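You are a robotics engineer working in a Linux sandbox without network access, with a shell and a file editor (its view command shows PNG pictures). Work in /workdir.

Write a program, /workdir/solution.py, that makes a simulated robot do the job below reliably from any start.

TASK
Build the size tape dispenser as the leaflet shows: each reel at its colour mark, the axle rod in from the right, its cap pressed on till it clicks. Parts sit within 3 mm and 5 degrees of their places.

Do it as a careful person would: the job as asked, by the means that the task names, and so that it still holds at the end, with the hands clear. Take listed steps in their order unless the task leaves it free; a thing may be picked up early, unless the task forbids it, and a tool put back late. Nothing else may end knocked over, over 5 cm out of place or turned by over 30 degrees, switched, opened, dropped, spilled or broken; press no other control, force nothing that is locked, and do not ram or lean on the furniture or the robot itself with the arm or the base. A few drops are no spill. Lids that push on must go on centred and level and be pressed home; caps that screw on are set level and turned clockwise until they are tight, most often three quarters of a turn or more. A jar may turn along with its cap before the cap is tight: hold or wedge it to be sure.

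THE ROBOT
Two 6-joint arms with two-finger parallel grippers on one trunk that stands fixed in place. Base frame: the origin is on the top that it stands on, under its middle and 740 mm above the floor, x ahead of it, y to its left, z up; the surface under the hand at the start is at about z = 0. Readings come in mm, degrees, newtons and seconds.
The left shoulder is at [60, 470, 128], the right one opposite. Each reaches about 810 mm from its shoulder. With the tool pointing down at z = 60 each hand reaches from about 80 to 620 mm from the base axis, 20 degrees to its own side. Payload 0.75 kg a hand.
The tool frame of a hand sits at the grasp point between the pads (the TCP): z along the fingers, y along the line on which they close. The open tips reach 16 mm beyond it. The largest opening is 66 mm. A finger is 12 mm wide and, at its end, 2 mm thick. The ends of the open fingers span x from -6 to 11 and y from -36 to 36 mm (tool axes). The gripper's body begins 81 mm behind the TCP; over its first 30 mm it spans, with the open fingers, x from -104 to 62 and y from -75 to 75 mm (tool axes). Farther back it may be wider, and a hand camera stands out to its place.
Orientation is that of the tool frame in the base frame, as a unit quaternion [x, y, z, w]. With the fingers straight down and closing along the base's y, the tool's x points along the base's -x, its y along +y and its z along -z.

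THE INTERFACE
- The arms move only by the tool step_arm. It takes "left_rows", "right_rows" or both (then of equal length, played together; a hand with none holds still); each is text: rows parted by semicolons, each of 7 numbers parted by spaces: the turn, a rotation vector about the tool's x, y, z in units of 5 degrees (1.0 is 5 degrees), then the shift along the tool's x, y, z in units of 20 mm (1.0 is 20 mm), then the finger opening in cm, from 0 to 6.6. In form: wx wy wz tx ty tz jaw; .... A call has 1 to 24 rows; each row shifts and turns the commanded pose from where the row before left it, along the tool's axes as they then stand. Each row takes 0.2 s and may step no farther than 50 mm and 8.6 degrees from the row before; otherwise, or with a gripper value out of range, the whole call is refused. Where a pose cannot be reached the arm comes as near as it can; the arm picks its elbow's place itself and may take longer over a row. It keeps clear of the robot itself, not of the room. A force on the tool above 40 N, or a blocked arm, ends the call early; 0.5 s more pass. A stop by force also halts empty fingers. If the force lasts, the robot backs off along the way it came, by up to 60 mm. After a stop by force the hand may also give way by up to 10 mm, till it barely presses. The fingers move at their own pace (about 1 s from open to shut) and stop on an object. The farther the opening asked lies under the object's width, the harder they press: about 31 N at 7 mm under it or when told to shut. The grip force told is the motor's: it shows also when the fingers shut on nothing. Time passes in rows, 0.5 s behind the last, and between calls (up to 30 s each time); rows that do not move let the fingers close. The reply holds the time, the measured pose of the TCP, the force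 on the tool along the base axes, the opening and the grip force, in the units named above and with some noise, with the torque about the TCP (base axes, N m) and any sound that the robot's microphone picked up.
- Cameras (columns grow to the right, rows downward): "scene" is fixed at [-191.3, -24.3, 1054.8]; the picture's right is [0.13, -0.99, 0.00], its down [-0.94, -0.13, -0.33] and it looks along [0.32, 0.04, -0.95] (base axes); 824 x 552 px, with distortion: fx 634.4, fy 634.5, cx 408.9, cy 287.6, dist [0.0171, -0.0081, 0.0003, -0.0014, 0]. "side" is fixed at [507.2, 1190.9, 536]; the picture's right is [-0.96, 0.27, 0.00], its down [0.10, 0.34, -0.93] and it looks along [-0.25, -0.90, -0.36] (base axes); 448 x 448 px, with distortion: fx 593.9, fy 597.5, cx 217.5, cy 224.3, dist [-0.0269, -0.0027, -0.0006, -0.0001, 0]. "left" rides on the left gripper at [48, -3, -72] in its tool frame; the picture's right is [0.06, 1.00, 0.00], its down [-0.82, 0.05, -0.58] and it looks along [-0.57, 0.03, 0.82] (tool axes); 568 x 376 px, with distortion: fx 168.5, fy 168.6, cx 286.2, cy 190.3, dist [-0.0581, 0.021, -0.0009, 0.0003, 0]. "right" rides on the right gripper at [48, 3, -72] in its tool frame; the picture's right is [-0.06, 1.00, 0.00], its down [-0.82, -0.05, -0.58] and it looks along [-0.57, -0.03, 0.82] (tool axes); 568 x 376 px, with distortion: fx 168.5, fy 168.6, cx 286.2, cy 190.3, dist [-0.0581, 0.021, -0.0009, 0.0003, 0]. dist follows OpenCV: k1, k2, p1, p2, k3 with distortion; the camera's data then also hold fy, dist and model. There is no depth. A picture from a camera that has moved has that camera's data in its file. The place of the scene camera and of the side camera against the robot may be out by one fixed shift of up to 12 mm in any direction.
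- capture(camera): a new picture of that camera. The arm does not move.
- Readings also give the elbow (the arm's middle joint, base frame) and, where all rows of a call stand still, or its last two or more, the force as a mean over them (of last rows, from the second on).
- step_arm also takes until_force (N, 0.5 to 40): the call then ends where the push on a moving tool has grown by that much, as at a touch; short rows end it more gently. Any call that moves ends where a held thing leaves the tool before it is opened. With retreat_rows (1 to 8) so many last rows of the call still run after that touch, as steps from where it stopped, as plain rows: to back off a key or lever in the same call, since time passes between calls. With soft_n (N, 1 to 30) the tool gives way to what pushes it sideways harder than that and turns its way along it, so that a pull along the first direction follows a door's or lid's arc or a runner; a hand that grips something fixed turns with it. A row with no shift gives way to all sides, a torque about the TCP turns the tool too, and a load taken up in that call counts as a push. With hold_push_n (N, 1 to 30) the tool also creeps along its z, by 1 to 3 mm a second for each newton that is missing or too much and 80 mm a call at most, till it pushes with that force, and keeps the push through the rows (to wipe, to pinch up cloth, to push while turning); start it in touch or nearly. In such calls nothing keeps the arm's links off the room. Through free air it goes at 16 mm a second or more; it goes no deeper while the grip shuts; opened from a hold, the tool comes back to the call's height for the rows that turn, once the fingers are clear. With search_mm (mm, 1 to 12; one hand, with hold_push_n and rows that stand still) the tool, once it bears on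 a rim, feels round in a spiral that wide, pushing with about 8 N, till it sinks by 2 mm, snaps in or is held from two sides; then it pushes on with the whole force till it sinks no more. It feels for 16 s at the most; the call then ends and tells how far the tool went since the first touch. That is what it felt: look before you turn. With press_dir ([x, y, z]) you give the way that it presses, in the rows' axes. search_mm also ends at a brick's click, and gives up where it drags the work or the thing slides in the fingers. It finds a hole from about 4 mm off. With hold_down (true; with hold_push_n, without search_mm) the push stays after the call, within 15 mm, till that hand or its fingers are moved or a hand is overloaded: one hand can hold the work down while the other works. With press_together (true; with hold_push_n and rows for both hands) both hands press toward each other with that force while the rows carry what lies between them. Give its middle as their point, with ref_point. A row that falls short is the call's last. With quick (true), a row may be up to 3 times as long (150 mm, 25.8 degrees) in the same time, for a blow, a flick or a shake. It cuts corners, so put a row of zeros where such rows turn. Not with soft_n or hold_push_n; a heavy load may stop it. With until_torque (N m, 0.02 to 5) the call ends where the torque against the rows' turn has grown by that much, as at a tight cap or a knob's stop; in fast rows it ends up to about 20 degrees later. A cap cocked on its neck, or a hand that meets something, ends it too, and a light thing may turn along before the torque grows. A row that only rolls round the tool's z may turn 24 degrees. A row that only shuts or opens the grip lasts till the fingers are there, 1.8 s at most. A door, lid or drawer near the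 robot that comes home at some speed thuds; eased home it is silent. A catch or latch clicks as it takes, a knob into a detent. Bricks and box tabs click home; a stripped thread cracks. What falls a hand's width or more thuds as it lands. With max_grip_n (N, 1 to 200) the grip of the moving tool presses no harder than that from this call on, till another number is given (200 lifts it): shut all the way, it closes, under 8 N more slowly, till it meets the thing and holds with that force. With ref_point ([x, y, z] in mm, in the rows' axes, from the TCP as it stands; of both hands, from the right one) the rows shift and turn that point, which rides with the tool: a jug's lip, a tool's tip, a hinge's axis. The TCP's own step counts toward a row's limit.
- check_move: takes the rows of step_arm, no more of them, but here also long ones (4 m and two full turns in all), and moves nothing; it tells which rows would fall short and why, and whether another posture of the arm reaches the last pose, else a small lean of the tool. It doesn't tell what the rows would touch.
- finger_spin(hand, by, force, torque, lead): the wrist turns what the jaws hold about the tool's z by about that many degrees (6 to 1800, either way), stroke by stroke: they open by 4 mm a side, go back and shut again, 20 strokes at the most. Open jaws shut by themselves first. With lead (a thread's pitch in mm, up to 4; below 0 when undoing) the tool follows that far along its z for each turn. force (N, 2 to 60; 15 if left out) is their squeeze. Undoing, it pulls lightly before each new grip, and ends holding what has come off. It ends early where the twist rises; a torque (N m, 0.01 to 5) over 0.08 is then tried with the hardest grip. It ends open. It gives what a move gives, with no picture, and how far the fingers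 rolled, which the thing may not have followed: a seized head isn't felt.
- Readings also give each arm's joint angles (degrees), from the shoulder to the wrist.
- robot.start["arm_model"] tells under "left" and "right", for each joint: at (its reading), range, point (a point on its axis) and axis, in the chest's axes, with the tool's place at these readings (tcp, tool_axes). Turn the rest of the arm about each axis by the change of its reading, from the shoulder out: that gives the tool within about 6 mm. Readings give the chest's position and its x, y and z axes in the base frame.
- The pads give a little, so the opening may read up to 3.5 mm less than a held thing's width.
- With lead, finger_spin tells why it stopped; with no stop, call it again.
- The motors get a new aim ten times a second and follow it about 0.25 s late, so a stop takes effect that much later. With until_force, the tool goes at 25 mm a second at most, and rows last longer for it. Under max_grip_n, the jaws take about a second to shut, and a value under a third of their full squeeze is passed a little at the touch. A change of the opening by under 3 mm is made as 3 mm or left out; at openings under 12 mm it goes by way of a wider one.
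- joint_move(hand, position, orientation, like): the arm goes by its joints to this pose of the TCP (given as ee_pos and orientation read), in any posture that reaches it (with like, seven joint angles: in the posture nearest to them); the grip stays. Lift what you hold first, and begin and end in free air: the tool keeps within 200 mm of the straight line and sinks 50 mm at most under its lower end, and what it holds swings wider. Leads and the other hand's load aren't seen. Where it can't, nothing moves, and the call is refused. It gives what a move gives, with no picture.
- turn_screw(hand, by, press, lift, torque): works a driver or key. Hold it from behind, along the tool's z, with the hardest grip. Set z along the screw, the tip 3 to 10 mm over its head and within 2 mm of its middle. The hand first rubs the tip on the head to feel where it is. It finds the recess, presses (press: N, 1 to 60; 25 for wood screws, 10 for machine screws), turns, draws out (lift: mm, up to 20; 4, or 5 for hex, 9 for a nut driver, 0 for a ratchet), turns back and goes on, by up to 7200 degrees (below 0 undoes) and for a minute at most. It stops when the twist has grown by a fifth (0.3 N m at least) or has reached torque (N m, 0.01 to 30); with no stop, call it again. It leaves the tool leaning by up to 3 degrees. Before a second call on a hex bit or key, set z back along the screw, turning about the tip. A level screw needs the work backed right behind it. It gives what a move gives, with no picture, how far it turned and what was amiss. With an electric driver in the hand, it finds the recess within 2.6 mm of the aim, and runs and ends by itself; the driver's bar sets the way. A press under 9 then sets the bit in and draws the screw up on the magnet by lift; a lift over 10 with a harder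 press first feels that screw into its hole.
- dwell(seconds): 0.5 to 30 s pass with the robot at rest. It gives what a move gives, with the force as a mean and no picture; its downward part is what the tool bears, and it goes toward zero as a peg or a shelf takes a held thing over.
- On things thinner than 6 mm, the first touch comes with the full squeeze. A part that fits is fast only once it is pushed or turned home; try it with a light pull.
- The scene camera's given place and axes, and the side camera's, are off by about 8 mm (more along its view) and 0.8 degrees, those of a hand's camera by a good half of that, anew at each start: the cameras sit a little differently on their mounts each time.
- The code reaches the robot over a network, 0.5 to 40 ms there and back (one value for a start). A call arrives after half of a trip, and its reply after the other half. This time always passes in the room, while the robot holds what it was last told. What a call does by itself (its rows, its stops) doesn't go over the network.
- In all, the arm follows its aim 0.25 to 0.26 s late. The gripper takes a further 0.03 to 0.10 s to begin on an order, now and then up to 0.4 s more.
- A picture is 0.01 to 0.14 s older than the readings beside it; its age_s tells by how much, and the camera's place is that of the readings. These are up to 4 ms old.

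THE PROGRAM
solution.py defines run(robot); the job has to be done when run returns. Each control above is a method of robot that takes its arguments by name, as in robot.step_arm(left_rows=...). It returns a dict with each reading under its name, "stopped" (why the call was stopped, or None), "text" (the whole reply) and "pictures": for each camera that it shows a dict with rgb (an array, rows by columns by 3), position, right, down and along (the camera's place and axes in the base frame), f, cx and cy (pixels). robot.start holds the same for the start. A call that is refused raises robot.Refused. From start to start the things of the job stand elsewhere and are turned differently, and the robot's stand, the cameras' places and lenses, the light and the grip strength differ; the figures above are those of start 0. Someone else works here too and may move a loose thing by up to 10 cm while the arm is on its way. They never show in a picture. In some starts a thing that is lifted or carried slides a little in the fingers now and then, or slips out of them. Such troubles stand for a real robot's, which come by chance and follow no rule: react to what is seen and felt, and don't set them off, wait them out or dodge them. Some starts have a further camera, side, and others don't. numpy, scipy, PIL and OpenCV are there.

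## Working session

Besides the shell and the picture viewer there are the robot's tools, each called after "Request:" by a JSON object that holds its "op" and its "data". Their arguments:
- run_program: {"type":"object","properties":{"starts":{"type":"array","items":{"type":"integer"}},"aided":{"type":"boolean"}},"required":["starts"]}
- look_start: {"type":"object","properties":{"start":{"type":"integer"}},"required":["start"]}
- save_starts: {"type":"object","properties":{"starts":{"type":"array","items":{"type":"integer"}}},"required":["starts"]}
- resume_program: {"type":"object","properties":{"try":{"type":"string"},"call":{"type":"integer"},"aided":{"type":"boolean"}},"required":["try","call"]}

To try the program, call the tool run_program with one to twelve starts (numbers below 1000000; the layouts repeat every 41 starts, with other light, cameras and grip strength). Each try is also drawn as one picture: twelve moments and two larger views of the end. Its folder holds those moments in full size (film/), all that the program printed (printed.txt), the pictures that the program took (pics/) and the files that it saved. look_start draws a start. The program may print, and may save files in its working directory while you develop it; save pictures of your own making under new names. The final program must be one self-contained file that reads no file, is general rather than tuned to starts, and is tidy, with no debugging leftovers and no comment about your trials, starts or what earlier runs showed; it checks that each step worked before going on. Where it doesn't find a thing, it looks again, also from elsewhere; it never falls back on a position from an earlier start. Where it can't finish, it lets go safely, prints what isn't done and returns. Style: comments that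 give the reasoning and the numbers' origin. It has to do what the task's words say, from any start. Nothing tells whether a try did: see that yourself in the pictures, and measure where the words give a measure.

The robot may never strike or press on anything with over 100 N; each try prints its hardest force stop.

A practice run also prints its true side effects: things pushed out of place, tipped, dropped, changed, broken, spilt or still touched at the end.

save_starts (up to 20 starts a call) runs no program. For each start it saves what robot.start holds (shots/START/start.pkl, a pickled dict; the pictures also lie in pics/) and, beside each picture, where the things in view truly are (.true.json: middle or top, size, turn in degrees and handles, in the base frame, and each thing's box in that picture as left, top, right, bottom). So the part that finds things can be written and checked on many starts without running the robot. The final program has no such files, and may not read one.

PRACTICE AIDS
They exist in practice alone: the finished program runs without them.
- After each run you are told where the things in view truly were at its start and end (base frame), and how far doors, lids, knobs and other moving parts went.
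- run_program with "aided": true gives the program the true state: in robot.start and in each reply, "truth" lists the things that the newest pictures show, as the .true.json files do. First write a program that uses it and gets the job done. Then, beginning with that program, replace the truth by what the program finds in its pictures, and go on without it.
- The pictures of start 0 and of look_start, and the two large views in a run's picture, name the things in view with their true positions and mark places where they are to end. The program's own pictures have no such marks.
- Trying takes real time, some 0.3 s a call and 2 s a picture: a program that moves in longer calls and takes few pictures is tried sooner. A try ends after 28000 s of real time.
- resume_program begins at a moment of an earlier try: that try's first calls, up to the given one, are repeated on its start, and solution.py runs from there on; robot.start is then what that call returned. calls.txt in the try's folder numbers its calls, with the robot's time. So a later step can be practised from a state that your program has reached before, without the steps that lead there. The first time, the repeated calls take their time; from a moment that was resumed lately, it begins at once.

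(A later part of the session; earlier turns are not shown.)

```bash
cd /workdir; sed -n 285,320p src/20*; cat src/40* src/50* src/60*
```

```text
    a, b, c = strength[n, k - 1], strength[n, k], strength[n, k + 1]
    offset = offsets[k] + 0.25 * (a - c) / np.minimum(a - 2 * b + c, -1e-6) * (merit.max(1) > 0)
    return offset, np.where(merit.max(1) > 0, np.clip(b / 0.4, 0, 1), 0)


def twist(points, T):
    """How points move (n x 3 x 6) with small steps (mm, degrees) along and about the axes of T."""
    axes = T[:3, :3].T
    turning = np.radians(np.cross(axes[None], (points - T[:3, 3])[:, None]))
    return np.concatenate([np.broadcast_to(axes, turning.shape), turning], 1).transpose(0, 2, 1)


def move_all(things, steps):
    """Moves each picture and body by its own step and by that of what carries it."""
    moves = [t.pivot @ step_pose(step) @ inv(t.pivot) for t, step in zip(things, steps)]
    for thing, move in zip(things, moves):
        carrier = getattr(thing, 'on', None)
        thing.move(moves[things.index(carrier)] @ move if carrier in things else move)


def fit(pictures, bodies, reaches=(6, 4, 2.5, 1.5), ground='table'):
    """Moves the cameras and the bodies till the bodies' edges lie on those of the pictures.

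    Each pass looks for edges within its reach (pixels). Afterwards each body tells how
    many of its samples were in view (seen), what share was found (match) and how sure
    its pose is (spread, covariance).
    """
    things = pictures + bodies
    sigma = np.concatenate([t.sigma for t in things])
    free = sigma > 0
    total = np.zeros(len(sigma))
    for reach in reaches:
        parts = []
        for pic in pictures:
            owner, points, across, step = visible_edges(pic, bodies, ground)
            if len(owner) == 0:


# ---------------------------------------------------------------------------
# The hand. Its camera sits up to 10 mm from its stated place, so it is placed
# anew by the outlines of the fingers, which it always sees.
# ---------------------------------------------------------------------------

OPEN = 66.0
# The cameras' mean poses in their tools' axes, as steps.
MOUNTS = dict(left=(46.9, -2.9, -71.8, -28.06, -26.45, 83.62), right=(46.9, 2.9, -71.8, -26.86, -28.55, 90.21))
# Straight pieces of a finger's outline, measured in pictures (tool axes, y from its pad):
# the two ends, how many samples, the way to the bright side, the least opening that shows it.
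FINGER_OUTLINE = (((6.17, 0.06, 16.3), (-1.6, -0.02, 15.52), 5, (0, -1, 0), 0),
                  ((-1.9, 0.16, 14.45), (-23.04, 5.87, -44.8), 24, (0, -1, 0), 0),
                  ((8.39, 1.68, 16.3), (15.81, 17.96, -20.98), 16, (1, 0, 0.3), 0),
                  ((9.41, 6.34, -40.69), (7.38, 5.55, -30.58), 6, (-1, 0, 0), 50),
                  ((15.57, 7.81, -55.54), (7.58, 7.71, -55.56), 8, (0, 0, 1), 35),
                  ((10.14, 6.47, -43.25), (14.81, 7.08, -48.26), 8, (-1, 0, -1), 35))
# A finger's cross-sections from tip to root: z, least and greatest x, inner and outer y.
FINGER = np.array([(16, -3, 9, 0, 2), (8, -5, 10, 0, 5.5), (0, -7.5, 12, 0, 9), (-10, -11, 14, 1, 13.5),
                   (-21, -15, 16, 2, 18), (-35, -20, 20, 4, 24), (-50, -25, 24, 6, 40), (-66, -25, 24, 6, 42)])
# The rest of the hand as boxes: rail, camera, bracket and motor.
HAND_BOXES = (((-26, 26), (-75, 75), (-111, -81)), ((30, 62), (-16, 16), (-100, -70)),
              ((-104, -26), (-26, 26), (-135, -86)), ((-32, 32), (-38, 38), (-200, -111)))
HAND_BODY = np.concatenate([Shape().box(*bounds, 'black', 18.0).points for bounds in HAND_BOXES])


def hand_shape(gap):
    s = Shape()
    for (z1, *thin), (z0, *thick) in zip(FINGER, FINGER[1:]):
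        x0, x1, y0, y1 = np.mean([thin, thick], 0)
        s.box((x0, x1), (gap / 2 + y0, gap / 2 + y1), (z0, z1), 'black', None)
        s.box((x0, x1), (-gap / 2 - y1, -gap / 2 - y0), (z0, z1), 'black', None)
    for bounds in HAND_BOXES:
        s.box(*bounds, 'black', None)
    return s


def hand_points(gap):
    """Points all over the hand, for judging its clearance."""
    fingers = [(x, side * (gap / 2 + y), z) for z, x0, x1, y0, y1 in FINGER
               for x in (x0, (x0 + x1) / 2, x1) for y in (y0, y1) for side in (-1, 1)]
    return np.r_[fingers, HAND_BODY]


def finger_samples(gap):
    """Points on both fingers' outlines, the outline's direction there and the way to the bright side."""
    samples = [(np.multiply((p + (0, gap / 2, 0), unit(np.subtract(b, a)), bright), (1, side, 1)))
               for side in (-1, 1) for a, b, n, bright, least in FINGER_OUTLINE if gap >= least
               for p in np.linspace(a, b, n)]
    return np.array(samples).transpose(1, 0, 2)


def find_mount(pictures, usual):
    """The camera's pose in the tool's axes, from pictures that show the empty fingers."""
    def outline(pic, mount):
        points, tangents, bright = finger_samples(pic.gap)
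        uv, ahead, aside = (pic.pixels(apply(inv(mount), p))
                            for p in (points, points + 0.1 * tangents, points + 0.1 * bright))
        across = unit(ahead - uv)[:, ::-1] * [-1, 1]
        return points, uv, across * np.sign(((aside - uv) * across).sum(1))[:, None]

    def mount_at(x):
        return shift(*x[:3]) @ usual @ step_pose(np.r_[0, 0, 0, x[3:]])

    # First every whole millimetre within 12 mm, for the darkest fingers on the brightest ground.
    shifts = np.stack(np.meshgrid(*[np.arange(-12, 12.1)] * 3), -1).reshape(-1, 3)
    score = 0
    for pic in pictures[:3]:
        points, _, across = outline(pic, usual)
        uv = pic.pixels(apply(inv(usual), points[::2] - shifts[:, None]))
        light = np.log(cv2.GaussianBlur(pic.features[..., 0], (0, 0), 1.5) + 8)
        step = pic.sample(uv + 3 * across[::2], light) - pic.sample(uv - 3 * across[::2], light)
        score = score + np.clip(step, -1, 0.7).sum(1)
    x = np.r_[shifts[score.argmax()], 0, 0, 0]
    stiffness = np.array([5, 5, 5, 0.3, 0.3, 0.3]) ** -2
    for reach in (5, 4, 3, 2, 1.5, 1.5):
        H, pull = np.diag(stiffness), -stiffness * x
        for pic in pictures:
            _, uv, across = outline(pic, mount_at(x))
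            offset, weight = nearest_edges(pic, uv, across, np.tile([50.0, 0, 0], (len(uv), 1)), reach)
            weight = weight / (1 + (offset / max(reach / 3, 0.4)) ** 2) ** 2 * 4 / len(pictures)
            J = np.array([((outline(pic, mount_at(x + 0.01 * e))[1] - uv) * across).sum(1) * 100 for e in np.eye(6)])
            H, pull = H + (J * weight) @ J.T, pull + (J * weight) @ offset
        x = x + np.linalg.solve(H, pull)
    return mount_at(x)


def finger_mask(pic, mount):
    """The pixels that the fingers cover: all below these two lines and outward of them."""
    mask = np.zeros((pic.height, pic.width), np.uint8)
    for side in (-1, 1):
        for corners, drop in (([(17.4, 21, -27.5), (8, 0.5, 16.8), (-2.3, 0, 15.8), (-25.6, 6.5, -52.5), (-18, 8, -70)], 60),
                              ([(23, 60, -41), (23, 6, -41), (-18, 8, -70)], 0)):
            line = np.concatenate([np.linspace(a, b, 8) for a, b in zip(corners, corners[1:])])
            uv = pic.pixels(apply(inv(mount), (line + (0, pic.gap / 2, 0)) * (1, side, 1)))
            far = pic.width / 2 + 500 * side
            uv = np.r_[[[far, uv[0, 1] + drop]], uv, [[uv[-1, 0], 600], [far, 600]]]
            cv2.fillPoly(mask, [np.round(uv).astype(np.int32)], 1)
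    return cv2.dilate(mask, np.ones((7, 7), np.uint8)) > 0


# ---------------------------------------------------------------------------
# One arm. Its readings are off by a fixed angle in each joint and a fixed shift,
# which calibrate() finds; all poses given to it or taken from it are true ones.
# ---------------------------------------------------------------------------

class Trouble(Exception):
    """A step did not go as planned."""


# N m per radian, from presses on the table.
STIFFNESS = np.array([80, 280, 250, 50, 45, 15.0])


class Arm:
    def __init__(self, robot, side):
        self.robot, self.side = robot, side
        self.sign = 1 if side == 'left' else -1
        self.shoulder = np.array([60.0, 470.0 * self.sign, 128.0])
        self.errors, self.drag = np.zeros(9), np.ones(6)
        self.mount = step_pose(MOUNTS[side])
        self.heard, self.least_gap = [], 0.0
        self.read(robot.start)
        self.aim, self.bent, self.jaw = self.q.copy(), np.zeros(6), OPEN
        # Out of the other arm's way and out of the scene camera's view.
        self.rest = shift(290, 490 * self.sign, 210) @ DOWN

    def read(self, reply):
        """Takes the joint angles from a reply, refined by the TCP's pose, which has more digits."""
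        def get(name):
            return np.array(reply[self.side + '_' + name], float)

        # The third of the seven angles is no joint; the left arm counts its turns the other way.
        q = get('joint angles')[[0, 1, 3, 4, 5, 6]] * [-self.sign, 1, 1, -self.sign, 1, -self.sign]
        T = forward(self.shoulder, q)
        tilt = Rotation.from_quat(get('orientation')) * Rotation.from_matrix(T[:3, :3]).inv()
        off = np.r_[get('ee_pos') - T[:3, 3], np.degrees(tilt.as_rotvec())]
        J, trust = jacobian(self.shoulder, q), np.array([1, 1, 1, 2, 2, 2.0])
        self.q = q + np.linalg.solve((J.T * trust) @ J + 4 * np.eye(6), (J.T * trust) @ off)
        self.gap, self.force = float(get('finger_gap')), get('ft_force')
        self.reply = reply
        if reply.get('heard'):
            self.heard.append(str(reply['heard']))

    def pose_at(self, q, errors=None):
        errors = self.errors if errors is None else errors
        return forward(self.shoulder + errors[6:], q + errors[:6])

    @property
    def T(self):
        return self.pose_at(self.q)

    def joints_for(self, T, near=None):
        return backward(self.shoulder + self.errors[6:], T, near) - self.errors[:6]

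    def room(self, T):
        """How easily the arm takes this pose, roughly in degrees to spare; below 0 it cannot.

        An elbow under 32 degrees is nearly straight and cannot be placed finely, and a
        wrist bent by under 12 degrees has to whirl its forearm about for small turns.
        """
        q = self.joints_for(T)
        return min((q - JOINT_LOW).min() - 6, (JOINT_HIGH - q).min() - 6, q[2] - 32, q[4] - 12)

    def friction(self):
        """How far each joint rests short of its aim, in degrees, as slow sweeps show it.
        At the shoulder and the elbow it grows with the arm's overhang."""
        overhang = np.clip(self.q[1], -10, 50) + 10
        return self.drag * [0.25, 0.26 + 0.012 * overhang, 0.32 + 0.003 * overhang, 0.08, 0.08, 0.2]

    def rows(self, aims):
        """The rows that take the commanded pose through these joint angles."""
        poses = [forward(self.shoulder, q) for q in [self.aim] + list(aims)]
        steps = [pose_step(inv(A) @ B) for A, B in zip(poses, poses[1:])]
        return ';'.join(' '.join('%.5f' % v for v in np.r_[s[3:] / 5, s[:3] / 20, self.jaw / 10]) for s in steps)

    def send(self, aims, **options):
        for i in range(0, len(aims), 24):
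            part = aims[i:i + 24]
            self.read(self.robot.step_arm(**{self.side + '_rows': self.rows(part)}, **options))
            self.aim = part[-1]
            if self.reply['stopped']:
                self.aim, self.bent = self.q.copy(), np.zeros(6)
                raise Trouble('the %s arm was stopped: %s' % (self.side, self.reply['stopped']))
            if self.gap < self.least_gap:
                raise Trouble('the %s hand has lost its load' % self.side)

    def bend(self, force, point):
        """How far to aim each joint past its angle for a point (tool axes) to push with this force.
        Aiming the tool straight into what it touches would make it slide off sideways."""
        J = jacobian(self.shoulder, self.q)
        lever = self.T[:3, :3] @ np.asarray(point, float)
        torques = np.degrees((J[:3].T + np.cross(np.radians(J[3:].T), lever)) @ force) / 1000
        return np.degrees(torques / STIFFNESS)

    def aims(self, path, bend):
        """The aims for a path of joint angles: each lies past its angle by the friction, in the
        way that the joint moves, and by a bend that grows or fades along the path."""
        friction, before = self.friction(), self.q + self.bent
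        lead, aims = np.clip(self.aim - before, -friction, friction), []
        for q in path + np.linspace(self.bent, bend, len(path) + 1)[1:]:
            lead, before = np.clip(lead + 5 * (q - before), -friction, friction), q
            aims.append(q + lead)
        self.bent = bend
        return aims

    def follow(self, path, touching=False, **options):
        friction, start = self.friction(), self.q
        first, aims = np.clip(self.aim - self.bent - start, -friction, friction), self.aims(path, np.zeros(6))
        self.send(self.thinned(aims), **options)
        if not touching:
            lead = aims[-1] - path[-1]
            # The robot does not tell its aim, so in free air it is reckoned anew from where the
            # joints came to rest. One that turned about and fell short has more friction than thought.
            turned = (first * lead < -0.8 * friction ** 2) & (np.abs(path[-1] - start) > 1)
            short = np.clip((path[-1] - self.q) / (2 * lead + 1e-9), -0.6, 0.6)
            self.drag[:3] = np.clip(self.drag * (1 + 0.2 * short * turned), 0.6, 2.0)[:3]
            self.aim = self.q + lead

    def thinned(self, aims):
        """The same way with more steps wherever one is longer than a row may be."""
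        result = []
        for a, b in zip([self.aim] + aims, aims):
            step = pose_step(inv(forward(self.shoulder, a)) @ forward(self.shoulder, b))
            n = int(max(norm(step[:3]) / 42, norm(step[3:]) / 7.6)) + 1
            result += list(np.linspace(a, b, n + 1)[1:])
        return result

    def line(self, T, pace=30.0, about=(0, 0, 0), **options):
        """Straight to T, at pace mm a row at most; the point about (tool axes) goes straight."""
        start, end, path = self.T @ shift(*about), T @ shift(*about), [self.q]
        step = pose_step(inv(start) @ end)
        n = int(max(norm(step[:3]), 4.3 * norm(step[3:])) / pace) + 1
        for i in range(n):
            P = between(start, end, (i + 1) / n) @ inv(shift(*about))
            path.append(self.joints_for(P, path[-1]))
            if norm((self.pose_at(path[-1]) - P)[:3, 3]) > 1 or path[-1][2] < 18:
                raise Trouble('the %s arm cannot reach %s' % (self.side, P[:3, 3].round()))
        self.follow(path[1:], **options)

    def pressing(self, T, force, point, rows):
        """The aims for going to T, a short way off, while a push builds up."""
        return self.aims(np.linspace(self.q, self.joints_for(T, self.q), rows + 1)[1:], self.bend(force, point))

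    def press(self, T, force, point):
        self.send(self.pressing(T, force, point, 3))

    def miss(self, T, points, way):
        """How far the points (tool axes) lie from where T puts them; along way it counts less."""
        off = apply(self.T, points) - apply(T, points)
        return norm(off - 0.6 * np.outer(off @ way, way), axis=1).max()

    def settle(self, T, tolerance=0.8, points=((0, 0, 0),), way=UP, tries=8):
        """Corrects till the miss is within tolerance. Each move scatters by nearly a
        millimetre, so the tolerance is eased a little with every try."""
        for attempt in range(tries):
            if self.miss(T, points, way) < tolerance * (1 + 0.1 * attempt) \
                    and norm(pose_step(inv(self.T) @ T)[3:]) < 1.2:
                break
            self.line(T)
        return self.miss(T, points, way)

    def way(self, start, T, floor, points=((0, 0, 0),)):
        """Joint angles from start to the pose T, lifted where one of the points (tool axes)
        would sag below floor: on such a way the hand tilts, and a long load dips."""
        def lowest(P):
            return apply(P, points)[:, 2].min()

        end = self.joints_for(T)
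        poses = [self.pose_at(q) for q in np.linspace(start, end, 13)]
        steps = np.array([pose_step(inv(A) @ B) for A, B in zip(poses, poses[1:])])
        n = int(12 * max(norm(steps[:, :3], axis=1).max() / 36, norm(steps[:, 3:], axis=1).max() / 7)) + 2
        floor, path = min(floor, lowest(T), lowest(poses[0])), []
        for share in np.linspace(0, 1, n + 1)[1:]:
            q = start + (end - start) * (share - 0.06 * np.sin(2 * np.pi * share))
            P = self.pose_at(q)
            path.append(self.joints_for(shift(z=floor - lowest(P)) @ P, q) if lowest(P) < floor else q)
        return path

    def swing(self, T, floor):
        self.follow(self.way(self.q, T, floor))

    def raised(self, T, height):
        """T lifted to height, and drawn toward the shoulder if it is out of reach there."""
        return self.within_reach(shift(z=max(height - T[2, 3], 0)) @ T)

    def within_reach(self, T):
        for _ in range(60):
            if self.joints_for(T)[2] > 26:
                break
            T = shift(*4 * unit((self.shoulder - T[:3, 3])[:2])) @ T
        return T

    def grip(self, jaw):
        self.jaw, self.least_gap = float(np.clip(jaw, 0, OPEN)), 0.0
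        self.send([self.aim])

    def picture(self):
        self.read(self.robot.dwell(seconds=0.5))
        pic = Picture(self.robot.capture(camera=self.side)['pictures'][self.side])
        pic.q, pic.gap = self.q, self.gap
        return self.place(pic)

    def place(self, pic):
        """Puts a picture of this hand's camera where the arm was when it was taken."""
        pic.tool = self.pose_at(pic.q)
        pic.pivot, pic.T = pic.tool.copy(), pic.tool @ self.mount
        pic.blind = finger_mask(pic, self.mount)
        return pic

    def view_of(self, point, facing, distance):
        """The pose that shows point from distance, in the part of the picture clear of the fingers."""
        sight = self.mount[:3, 3] + distance * unit([-0.25, 0, 0.97])
        return self.within_reach(pose(np.asarray(point) - facing[:3, :3] @ sight, facing[:3, :3]))


# ---------------------------------------------------------------------------
# Calibration: both hands look at the base from several sides.
# ---------------------------------------------------------------------------

# For the left hand: turn about the upright, pitch, sideways lean, distance and opening.
CALIBRATION_VIEWS = ((0, 0, -10, 210, OPEN), (0, 15, -25, 150, 40), (30, -20, 0, 160, OPEN),
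                     (-45, 0, 0, 140, 52), (-90, -30, 0, 150, OPEN), (-120, 10, 0, 150, 40),
                     (-80, 20, 0, 140, OPEN), (0, -15, -20, 140, OPEN))


def solve_errors(arms, views, base):
    """The arms' errors and the base's pose that explain the views best, and the worst miss in mm."""
    usual = np.tile([1.5, 0.6, 0.6, 3.0, 1.2, 2.0, 3.0, 3.0, 3.0], 2)

    def misses(x):
        return [pose_step(inv(level_pose(*x[18:]) @ camera @ inv(arm.mount))
                          @ arm.pose_at(q, x[9 * arms.index(arm):][:9])) for arm, q, camera, _ in views]

    def residuals(x):
        return np.concatenate([trust @ miss for (_, _, _, trust), miss in zip(views, misses(x))] + [x[:18] / usual])

    x = np.r_[arms[0].errors, arms[1].errors, base[0, 3], base[1, 3], yaw_of(base)]
    x = least_squares(residuals, x, loss='soft_l1', f_scale=2.0).x
    arms[0].errors, arms[1].errors = x[:9], x[9:18]
    return level_pose(*x[18:]), norm(np.array(misses(x))[:, :3], axis=1).max()


def calibrate(arms, base):
    """Finds the cameras' mounts and the arms' errors. Gives the base's pose and its marks' colours."""
    views, marks, failures = [], [], 0
    for arm in arms:
        pictures = []
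        for yaw, pitch, lean, distance, jaw in CALIBRATION_VIEWS:
            facing = turn('x', lean * arm.sign) @ turn('z', yaw * arm.sign) @ turn('y', pitch) @ DOWN
            T = arm.view_of(apply(base, (0, 20 * arm.sign, 20)), facing, distance)
            arm.jaw = jaw
            # 112 mm clears the dividers in their holder even while the arm is still uncertain.
            arm.swing(arm.raised(T, 112 if abs(T[1, 3] - base[1, 3]) > 75 else 85), 112)
            pic = arm.picture()
            pictures.append(pic)
            if len(pictures) in (1, 3, len(CALIBRATION_VIEWS)):
                for old in pictures:
                    old.blind[:] = False
                arm.mount = find_mount(pictures, step_pose(MOUNTS[arm.side]))
                arm.place(pic)
            known = sum(view[0] is arm for view in views)
            doubt = np.array([6, 6, 6, 3, 3, 3.0]) / (1 + min(known, 2))
            body = Body(BASE, base)
            if known == 0:
                for _, seen in spot(pic, BASE, base, 21, 130, range(-20, 21, 4), 3.0, 1):
                    pic.move(base @ inv(seen))
            pic.sigma = doubt
            search(pic, [body])
            fit([pic], [body], (4, 3, 2, 1.5))
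            trace('calib', pic, [body])
            if body.seen > 150 and body.match > 0.55:
                noise = pic.covariance + np.diag([0.3, 0.3, 0.3, 0.12, 0.12, 0.12]) ** 2
                views.append((arm, pic.q, inv(base) @ pic.T, np.linalg.cholesky(inv(noise)).T))
                marks.append(pic)
                pic.move(inv(base))
                base, worst = solve_errors(arms, views, base)
                failures += 2 * (worst > 4)
            else:
                failures += 1
            if failures > 2:
                raise Trouble('the views of the base do not agree, as if it had been moved')
        arm.swing(arm.rest, 150)
        note('calibrated', arm.side, len(views), worst, arm.errors, arm.mount[:3, 3], base[:2, 3], yaw_of(base))
    return base, read_marks(marks)
```

```bash
cd /workdir; cat src/70*
```

```text
# ---------------------------------------------------------------------------
# The bench: where the parts are, how to see them and how to move among them
# ---------------------------------------------------------------------------

class Part:
    """A thing on the bench. It lies loose, or rides on another part or in a hand."""

    def __init__(self, name, shape, T=np.eye(4), on=None, width=0.0):
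        self.name, self.shape, self.on, self.local, self.width = name, shape, on, T, width
        self.lost, self.missed_at = False, []
        self.place, self.seated = None, False       # its pose in the base's axes, and whether it is seen there

    @property
    def T(self):
        return self.local if self.on is None else self.on.T @ self.local

    @property
    def flat(self):
        """Whether its y is upright: a reel or the cap on end, a divider on its face."""
        return abs(self.T[2, 1]) > 0.7

    def put(self, T, on=None):
        self.on, self.local, self.lost = on, T if on is None else inv(on.T) @ T, False

    def lose(self):
        self.put(self.T)
        self.lost = True
        self.missed_at.append(self.T[:2, 3])


# How far a pose may be off before a look (mm and degrees, along and about its own axes).
ON_TABLE = (3, 3, 1.5, 0.5, 0.5, 2)
LOOSE = (4, 4, 4, 7, 0, 7)
IN_HAND = (0.4, 3, 3, 5, 0, 1)
IN_BAY = (0.5, 1, 0.5, 0.5, 0, 0.5)
IN_NOTCHES = (0.4, 3, 0.4, 0.2, 0, 0.2)
PLAY = {DIVIDER: (0.7, 0.3, 0.3, 1.5, 0.2, 0.3), ROD: IN_NOTCHES, ROLLER: IN_NOTCHES}
# The mast's foot and pole, and an arm's pedestal.
MAST = Shape().round(48, (0, 700), 'black', spacing=None)
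PEDESTAL = Shape().round(112, (0, 25), 'black', spacing=None).round(75, (0, 170), 'black', spacing=None)
OVERHEAD = 102          # clears the dividers in the base (85 mm), with room for the arm's sag
# The middles of the patches in which the hands' cameras search the table.
PATCHES = [(x, y) for x in (130, 340, 550) for y in (-330, -110, 110, 330)]


def best_of(options):
    """Of (cost, ...) entries the cheapest."""
    return min(options, key=lambda option: option[0])


class Bench:
    def __init__(self, robot):
        self.robot = robot
        self.left, self.right = self.arms = [Arm(robot, 'left'), Arm(robot, 'right')]
        # Nothing has been seen yet; these places only say on which side the search begins.
        self.base = Part('base', BASE, shift(300, 0))
        self.holder, self.board = Part('holder', HOLDER, shift(300, 290)), Part('board', BOARD, shift(320, -300))
        self.reels = {c: Part(c + ' reel', REELS[c], self.board.T @ LYING, width=55) for c in COLOURS}
        self.cap = Part('cap', CAP, self.board.T @ LYING, width=22)
        self.dividers = [Part('divider', DIVIDER, shift(0, y, 45), self.holder, 6) for y in SLOTS]
        self.rod = Part('rod', ROD, shift(-43, RESTS[0], 26) @ turn('z', -90), self.board, 8)
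        self.rollers = [Part('roller', ROLLER, shift(0, y, 26) @ turn('z', -90), self.board, 8) for y in RESTS[:0:-1]]
        self.parts = [self.base, self.holder, self.board, *self.dividers, *self.reels.values(),
                      self.rod, self.cap, *self.rollers]
        for part in self.parts:
            part.lost = part.on is None
        self.leaflet = Part('leaflet', LEAFLET)
        self.fixtures = [self.leaflet, Part('mast', MAST, LYING)]
        self.fixtures += [Part('pedestal', PEDESTAL, shift(*arm.shoulder[:2]) @ LYING) for arm in self.arms]
        self.scene_error, self.colours = np.eye(4), None

    def load(self, arm):
        return next((part for part in self.parts if part.on is arm), None)

    def other(self, arm):
        return self.arms[arm is self.left]

    def obstacles(self, but=()):
        return [part for part in self.parts + self.fixtures if not part.lost and part not in but]

    def resting(self, part, T):
        """T moved up or down till the part rests on the table or, if only with its edge, on the board."""
        points = apply(T, part.shape.points)
        on_board = BOARD.distance(apply(inv(self.board.T), points * [1, 1, 0] + [0, 0, 4]), 10) < 1
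        return shift(z=(8 * on_board - points[:, 2]).max()) @ T

    # ----- finding -----

    def scene(self):
        pic = Picture(self.robot.capture(camera='scene')['pictures']['scene'])
        pic.move(self.scene_error)
        return pic

    def outlines(self, part, x, y):
        """What to look for about (x, y): shape, pose, the height of most of it and its turns."""
        T = level_pose(x, y, yaw_of(part.T))
        if part is self.board:
            return [(BOARD, T, 8, range(-24, 25, 3))]
        if part in (self.base, self.holder):
            riders, whole = [other for other in self.parts if other.on is part], Shape()
            whole.join(part.shape, np.zeros(3))
            for rider in riders:
                whole.join(rider.shape, rider.local[:3, 3])
            return [(whole, T, 45 if riders else 21, range(-44, 45, 4))]
        if part.shape in (ROD, ROLLER):
            lies = [(T, range(0, 360 if part is self.rod else 180, 3))]
        elif part.shape is DIVIDER:
            lies = [(T @ LYING, range(0, 360, 6))]
        else:
            # One that has gone missing may have rolled over.
            lies = [(T @ LYING, (0,))] * bool(part.flat or part.missed_at)
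            lies += [(T, range(0, 180, 15))] * bool(part.missed_at or not part.flat)
        lies = [(self.resting(part, P), yaws) for P, yaws in lies]
        return [(part.shape, P, 1.5 * P[2, 3], yaws) for P, yaws in lies]

    def behind_leaflet(self, eye, point):
        T = inv(self.leaflet.T)
        return LEAFLET.cast(apply(T, eye), unit(point - eye)[None] @ T[:3, :3].T)[0][0] < norm(point - eye)

    def spot(self, pic, part, about, radius, cell, least):
        """Looks for a part by its colours. Not to be taken for it: the leaflet's drawings, its twin,
        what lies beyond the table's back edge, and what a closer look has already ruled out."""
        twins = [other.T[:2, 3] for other in self.obstacles([part]) if other.shape is part.shape]
        found = [(-least, None)]
        for shape, T, level, yaws in self.outlines(part, *about):
            for score, P in spot(pic, shape, T, level, radius, yaws, cell, 5):
                xy = P[:2, 3]
                if xy[0] < 660 and not self.behind_leaflet(pic.T[:3, 3], P[:3, 3]) \
                        and all(norm(xy - twin) > 12 for twin in twins):
                    found.append((-score + 0.1 * sum(norm(xy - old) < 20 for old in part.missed_at), P))
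        note('spot', part.name, [(round(-s, 2), T[:2, 3].round(), round(yaw_of(T))) for s, T in sorted(found[1:], key=lambda f: f[0])[:3]])
        P = best_of(found)[1]
        if P is not None:
            part.put(P if part in (self.base, self.holder, self.board) else self.resting(part, P))
        return P is not None

    def seek(self, part, scene):
        """Looks for a lost part in the scene picture, then with the hands' cameras, patch by patch."""
        last, (cell, least) = part.T[:2, 3], (2.5, 0.28) if part.width else (3.5, 0.18)
        if self.spot(scene, part, last, 260, cell, least) or self.spot(scene, part, (320, 0), 540, cell, least):
            return
        for x, y in sorted(PATCHES, key=lambda patch: norm(patch - last)):
            arm, point = self.arms[y < 0], np.array([x, y, 10.0])
            views = [arm.view_of(point, turn('z', yaw) @ turn('y', pitch) @ DOWN, 270)
                     for pitch in (0, -25) for yaw in (0, 45, -45, 90, -90)]
            cost, T = best_of([(self.effort(arm, [T], OPEN, load=self.load(arm)), T) for T in views
                               if not self.behind_leaflet((T @ arm.mount)[:3, 3], point)] + [(np.inf, None)])
            if cost < np.inf:
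                self.use(arm)
                self.travel(arm, T)
                if self.spot(arm.picture(), part, (x, y), 170, cell, least):
                    return

    def survey(self):
        """Parks the arms and finds what is lost. The first time, the arms are calibrated at the base."""
        if self.colours is None:
            for arm in self.arms:
                arm.jaw = OPEN
                arm.line(arm.raised(arm.T, 150))
                arm.swing(arm.rest, 150)
            self.base.lost, scene = True, self.scene()
            self.leaflet.put(find_leaflet(scene))
            self.seek(self.base, scene)
            if self.base.lost:
                raise Trouble('the base is nowhere to be seen')
            base, self.colours = calibrate(self.arms, self.base.T)
            note('marks', self.colours)
            if self.colours != list(COLOURS):
                self.base.shape = make_base(self.colours)
            # The hands now know the base's place better than the scene camera, whose own is corrected by it.
            if self.spot(self.scene(), self.base, base[:2, 3], 30, 3, 0.25):
                self.scene_error = shift(*(base - self.base.T)[:2, 3])
                self.leaflet.put(self.scene_error @ self.leaflet.T)
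            self.base.put(base)
        for arm in self.arms:
            self.park(arm)
        scene = self.scene()
        for part in self.parts:
            if part.lost:
                self.seek(part, scene)

    # ----- measuring -----

    def measure(self, pic, doubts, far=False):
        """Fits the parts named in doubts, with what sits in them; the others only hide things.
        With far, the first of them may lie too far off for the fit and is searched for first."""
        bodies = {}
        for part in self.parts:
            rides = part.on in doubts
            if part in doubts or rides or not part.lost and norm(part.T[:2, 3] - pic.T[:2, 3]) < 260:
                sigma = doubts.get(part, PLAY.get(part.shape, IN_BAY) if rides else (0,) * 6)
                bodies[part] = Body(part.shape, part.T, sigma, bodies.get(part.on), part in doubts or rides)
        if far:
            main = bodies[next(iter(doubts))]
            search(pic, [main] + [body for body in bodies.values() if body is not main])
        fit([pic], list(bodies.values()), (7, 5, 3, 2, 1.5))
        trace('+'.join(part.name for part in doubts), pic, list(bodies.values()))
        return bodies

    def accept(self, pic, part, body, doubt):
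        """Takes a part's fitted pose if the picture bears it out. After a poor fit it is sought
        more widely: it may have slid in the fingers, or sit askew."""
        if body.match < 0.55:
            other = self.measure(pic, {part: np.multiply(doubt, 2.5)}, far=True)[part]
            if other.match > max(0.6, body.match + 0.15) and other.seen > 0.6 * body.seen:
                note('wider', part.name, pose_step(inv(body.T) @ other.T))
                body = other
        note('fit', part.name, round(body.match, 2), pose_step(inv(part.T) @ body.T))
        if body.match > 0.4:
            part.put(body.T, part.on)
        return body.match > 0.4

    def see(self, arm, carrier, part=None, doubt=None):
        """A close look at the base, the holder or the board. Tells whether the part, which sits
        in it or is held over it, could be measured as well."""
        pic, before = arm.picture(), flattened(carrier.T)

        def trial(T, far):
            """The share of the edges in view that are not found, and the fit."""
            carrier.put(T)
            doubts = {carrier: np.multiply(ON_TABLE, 2.5 if far else 1), **({part: doubt} if part else {})}
            bodies = self.measure(pic, doubts, far)
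            own = [body for other, body in bodies.items() if carrier in (other, other.on)]
            return 1 - sum(b.match * b.seen for b in own) / (sum(b.seen for b in own) + 10), bodies

        # A true fit finds about three edges in four. One that is a whole bay off still finds
        # up to three in five, so a fit as poor as that has to beat those to either side.
        missing, bodies = trial(before, False)
        if missing > 0.38:
            missing, bodies = best_of([(missing, bodies), trial(before, True)])
        if missing > 0.52 or missing > 0.38 and any(trial(before @ shift(y=y), True)[0] < missing for y in (-42, 42)):
            carrier.put(before)
            carrier.lost = True
            raise Trouble('the %s is not where it was' % carrier.name)
        carrier.put(bodies[carrier].T)
        return part is not None and self.accept(pic, part, bodies[part], doubt)

    def look_at(self, pic, part, doubt):
        return self.accept(pic, part, self.measure(pic, {part: doubt})[part], doubt)

    def sight(self, arm, part):
        """A close look at a loose part, which may have been moved by up to 100 mm."""
        pic, doubt = arm.picture(), LOOSE
        if self.spot(pic, part, part.T[:2, 3], 125, 2, 0.2):
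            bodies = self.measure(pic, {part: doubt, self.board: ON_TABLE})
            board = bodies[self.board]
            if board.match > 0.55 and board.match * board.seen > 60:
                self.board.put(flattened(board.T))
            if self.accept(pic, part, bodies[part], doubt):
                return
        part.lose()
        raise Trouble('the %s is not where it was' % part.name)

    # ----- moving -----

    def gaps(self, arm, T, gap, ignore=(), load=None):
        """The room (mm) that a hand at T has to spare from the table and from each obstacle.
        The fingers' ends may come within 2.5 mm; the rest, whose place is less sure, within 7."""
        points = hand_points(gap)
        margins = np.where(points[:, 2] > -25, 2.5, 7.0)
        if load is not None:
            points = np.r_[points, apply(load.local, load.shape.points[::5])]
            margins = np.r_[margins, np.zeros(len(points) - len(margins))]
        points = apply(T, points)
        return np.array([(points[:, 2] - margins).min()] + [
            (part.shape.distance(apply(inv(part.T), points), 30) - margins).min()
            for part in self.obstacles(ignore) if part.on is not arm])

    def strain(self, arm, T):
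        """0 for a pose that the arm takes easily, more near its limits, infinite beyond them."""
        room = min(arm.room(T), arm.room(shift(z=30) @ T) + 6)
        return np.inf if room < 0 else max(1 - room / 20, 0) ** 2

    def effort(self, arm, poses, gap, ignore=(), load=None):
        """The cost of taking these poses one after another: strain, twist of the wrist and crowding."""
        cost = sum(self.strain(arm, T) for T in poses)
        if cost == np.inf:
            return cost
        q = np.array([arm.joints_for(T) for T in poses])
        gaps = np.concatenate([self.gaps(arm, T, gap, ignore, load) for T in poses])
        if np.abs(np.diff(q, axis=0)).max(initial=0) > 80 or gaps.min() < 0:
            return np.inf
        return cost + 0.15 * norm(q[0, [3, 5]] / 120) ** 2 + (np.maximum(1 - gaps / 16, 0) ** 2).sum()

    def travel(self, arm, T):
        """To T over the top of everything: up, across and down. A short way is taken straight."""
        step = pose_step(inv(arm.T) @ T)
        if norm(step[:3]) < 25 and norm(step[3:]) < 12:
            return arm.line(T)
        points, load = hand_points(arm.gap), self.load(arm)
        if load is not None:
            points = np.r_[points, apply(load.local, load.shape.points[::5])]
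        height = OVERHEAD - min((points @ P[2, :3]).min() for P in (arm.T, T))
        if arm.T[2, 3] < height - 8:
            arm.line(arm.raised(arm.T, height))
        above = arm.raised(T, height)
        # The leaflet and the mast are too tall to pass over; the way may have to lead between them.
        halfway, ways = pose(axes=between(arm.T, above, 0.5)[:3, :3]), []
        vias = [shift(x, y * arm.sign, height + 30) @ facing
                for facing in (halfway, DOWN) for x, y in ((290, 290), (220, 200), (330, 420))]
        for stops in [[]] + [[via] for via in vias if arm.room(via) > 0]:
            path = [arm.q]
            for stop in stops + [above]:
                path += arm.way(path[-1], stop, OVERHEAD, points)
            spare = [self.gaps(arm, arm.pose_at(q), arm.gap, load=load).min() for q in path]
            ways.append((-min(spare), path[1:]))
            if min(spare) > min(spare[0] - 2, spare[-1] - 2, 3):
                break
        if len(ways) > 1: note('detour', [round(-w[0]) for w in ways])  #dev
        arm.follow(best_of(ways)[1])
        if T[2, 3] < height:
            arm.line(T)

    def park(self, arm):
        if norm((arm.T - arm.rest)[:3, 3]) > 30:
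            self.travel(arm, arm.rest)

    def use(self, arm):
        """Gets the other arm out of this one's way."""
        self.park(self.other(arm))

    def approach(self, arm, T):
        """Up to a pose where the hand should meet nothing; 14 N is more than the joints' friction shows."""
        arm.line(between(arm.T, T, min(1, 6 / max(norm((T - arm.T)[:3, 3]), 1))))
        arm.line(T, 12, until_force=14)

    def lift(self, arm, height, pace=10):
        arm.line(arm.within_reach(shift(z=height) @ arm.T), pace)

    # ----- picking up and setting down -----

    def take(self, arm, part, T):
        """Brings the open fingers down to T, closes them and checks that they hold the part."""
        self.approach(arm, shift(z=3) @ T)
        arm.settle(T, 0.9)
        arm.grip(0)
        note('took', part.name, arm.gap)
        if not part.width - 5 < arm.gap < part.width + 3:
            arm.grip(max(arm.gap, part.width) + 14)
            raise Trouble('the %s was not between the fingers' % part.name)
        # The pads have centred the part and squared it. A round part's x is now counted
        # along the closing line, so that its z points toward the hand.
        local, k = inv(arm.T) @ part.T, 1
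        if part.shape is not DIVIDER:
            across = np.cross(local[:3, 1], (0, 1, 0))
            local, k = spun(local, across * -np.sign(across[2] + 1e-9)), 0
        squaring = step_pose(np.r_[0, 0, 0, np.degrees(np.cross(local[:3, k], (0, np.sign(local[1, k]), 0)))])
        part.on, part.local = arm, pose(local[:3, 3] * [1, 0, 1], (squaring @ local)[:3, :3])
        arm.least_gap, part.missed_at = part.width / 2, []

    def choose(self, arm, part, grasps, at=None):
        """Of the grasps (cost, tool pose in the part's axes) the best, with its whole cost."""
        if at is None:
            # Where the arm reads high, the part and the table under it both seem to lie low.
            at = max(part.T, self.resting(part, part.T), key=lambda T: T[2, 3])
        best = np.inf, None
        for cost, G in grasps:
            if cost < best[0]:
                best = best_of([best, (cost + self.effort(arm, [at @ G], min(part.width + 22, OPEN), [part]), G)])
        return best

    def fetch(self, arm, part, grasps):
        """Looks at a loose part from above the best grasp, picks it up and measures how it is held."""
        self.use(arm)
        G = None
        for _ in range(5):
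            if G is None or self.choose(arm, part, [(0, G)])[1] is None:
                G = self.choose(arm, part, grasps)[1]
            if G is None:
                raise Trouble('there is no room to grasp the %s' % part.name)
            arm.jaw, before = OPEN, part.T @ G
            self.travel(arm, arm.within_reach(shift(z=50) @ before))
            self.sight(arm, part)
            # The look may have given the part's own axes another turn; the grasp stays as it was in the room.
            G = best_of((norm(pose_step(inv(before) @ part.T @ G) * [1, 1, 1, 50, 50, 50]), G) for _, G in grasps)[1]
            if norm((part.T @ G - before)[:3, 3]) < 15 and self.choose(arm, part, [(0, G)])[1] is not None:
                break
        else:
            raise Trouble('the %s does not stay in view' % part.name)
        arm.jaw = min(part.width + 22, OPEN)
        arm.line(arm.within_reach(shift(z=42) @ part.T @ G))
        self.take(arm, part, part.T @ G)
        self.lift(arm, 35)
        self.look_at(arm.picture(), part, IN_HAND)

    def lower(self, arm, part, P):
        """Lowers the held part till it rests at P, then takes the push off it."""
        T = P @ inv(part.local)
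        self.approach(arm, shift(z=7) @ T)
        arm.settle(shift(z=4) @ T, 1.0, [part.local[:3, 3]])
        arm.line(shift(z=-2) @ T, 3, touching=True)
        note('lowered', pose_step(inv(P) @ part.T), arm.force)
        arm.line(arm.T, touching=True)

    def set_down(self, arm, part, near, facings, then=lambda P: 0.0):
        """Sets the held part on the bare table, turned like one of facings, and opens the fingers.
        then(P) is the cost of what is to be done with it there."""
        # The grid keeps between the mast and the leaflet and inside the arms' pedestals.
        grid = np.array([(x, y, 10.0) for x in range(110, 421, 25) for y in range(-450, 451, 25)])
        for other in self.obstacles([part]):
            grid = grid[other.shape.distance(apply(inv(other.T), grid), 60) > 48]
        places = []
        for x, y, _ in sorted(grid, key=lambda p: norm(p[:2] - near)):
            for P in (self.resting(part, shift(x, y) @ facing) for facing in facings):
                # The 4 mm keep a grasp that was possible on the table from being ruled out by the table.
                cost = self.effort(arm, [shift(z=4) @ P @ inv(part.local)], OPEN, load=part)
                cost += then(P) if cost < np.inf else 0
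                if cost < np.inf:
                    places.append((cost + norm(np.subtract((x, y), near)) / 400, P))
            if len(places) > 24:
                break
        if not places:
            raise Trouble('there is no free place for the %s' % part.name)
        P = best_of(places)[1]
        self.use(arm)
        self.travel(arm, arm.within_reach(shift(z=30) @ P @ inv(part.local)))
        self.look_at(arm.picture(), part, IN_HAND)
        self.lower(arm, part, P)
        arm.grip(part.width + 22)
        part.put(pose(np.r_[part.T[:2, 3], P[2, 3]], P[:3, :3]))
```

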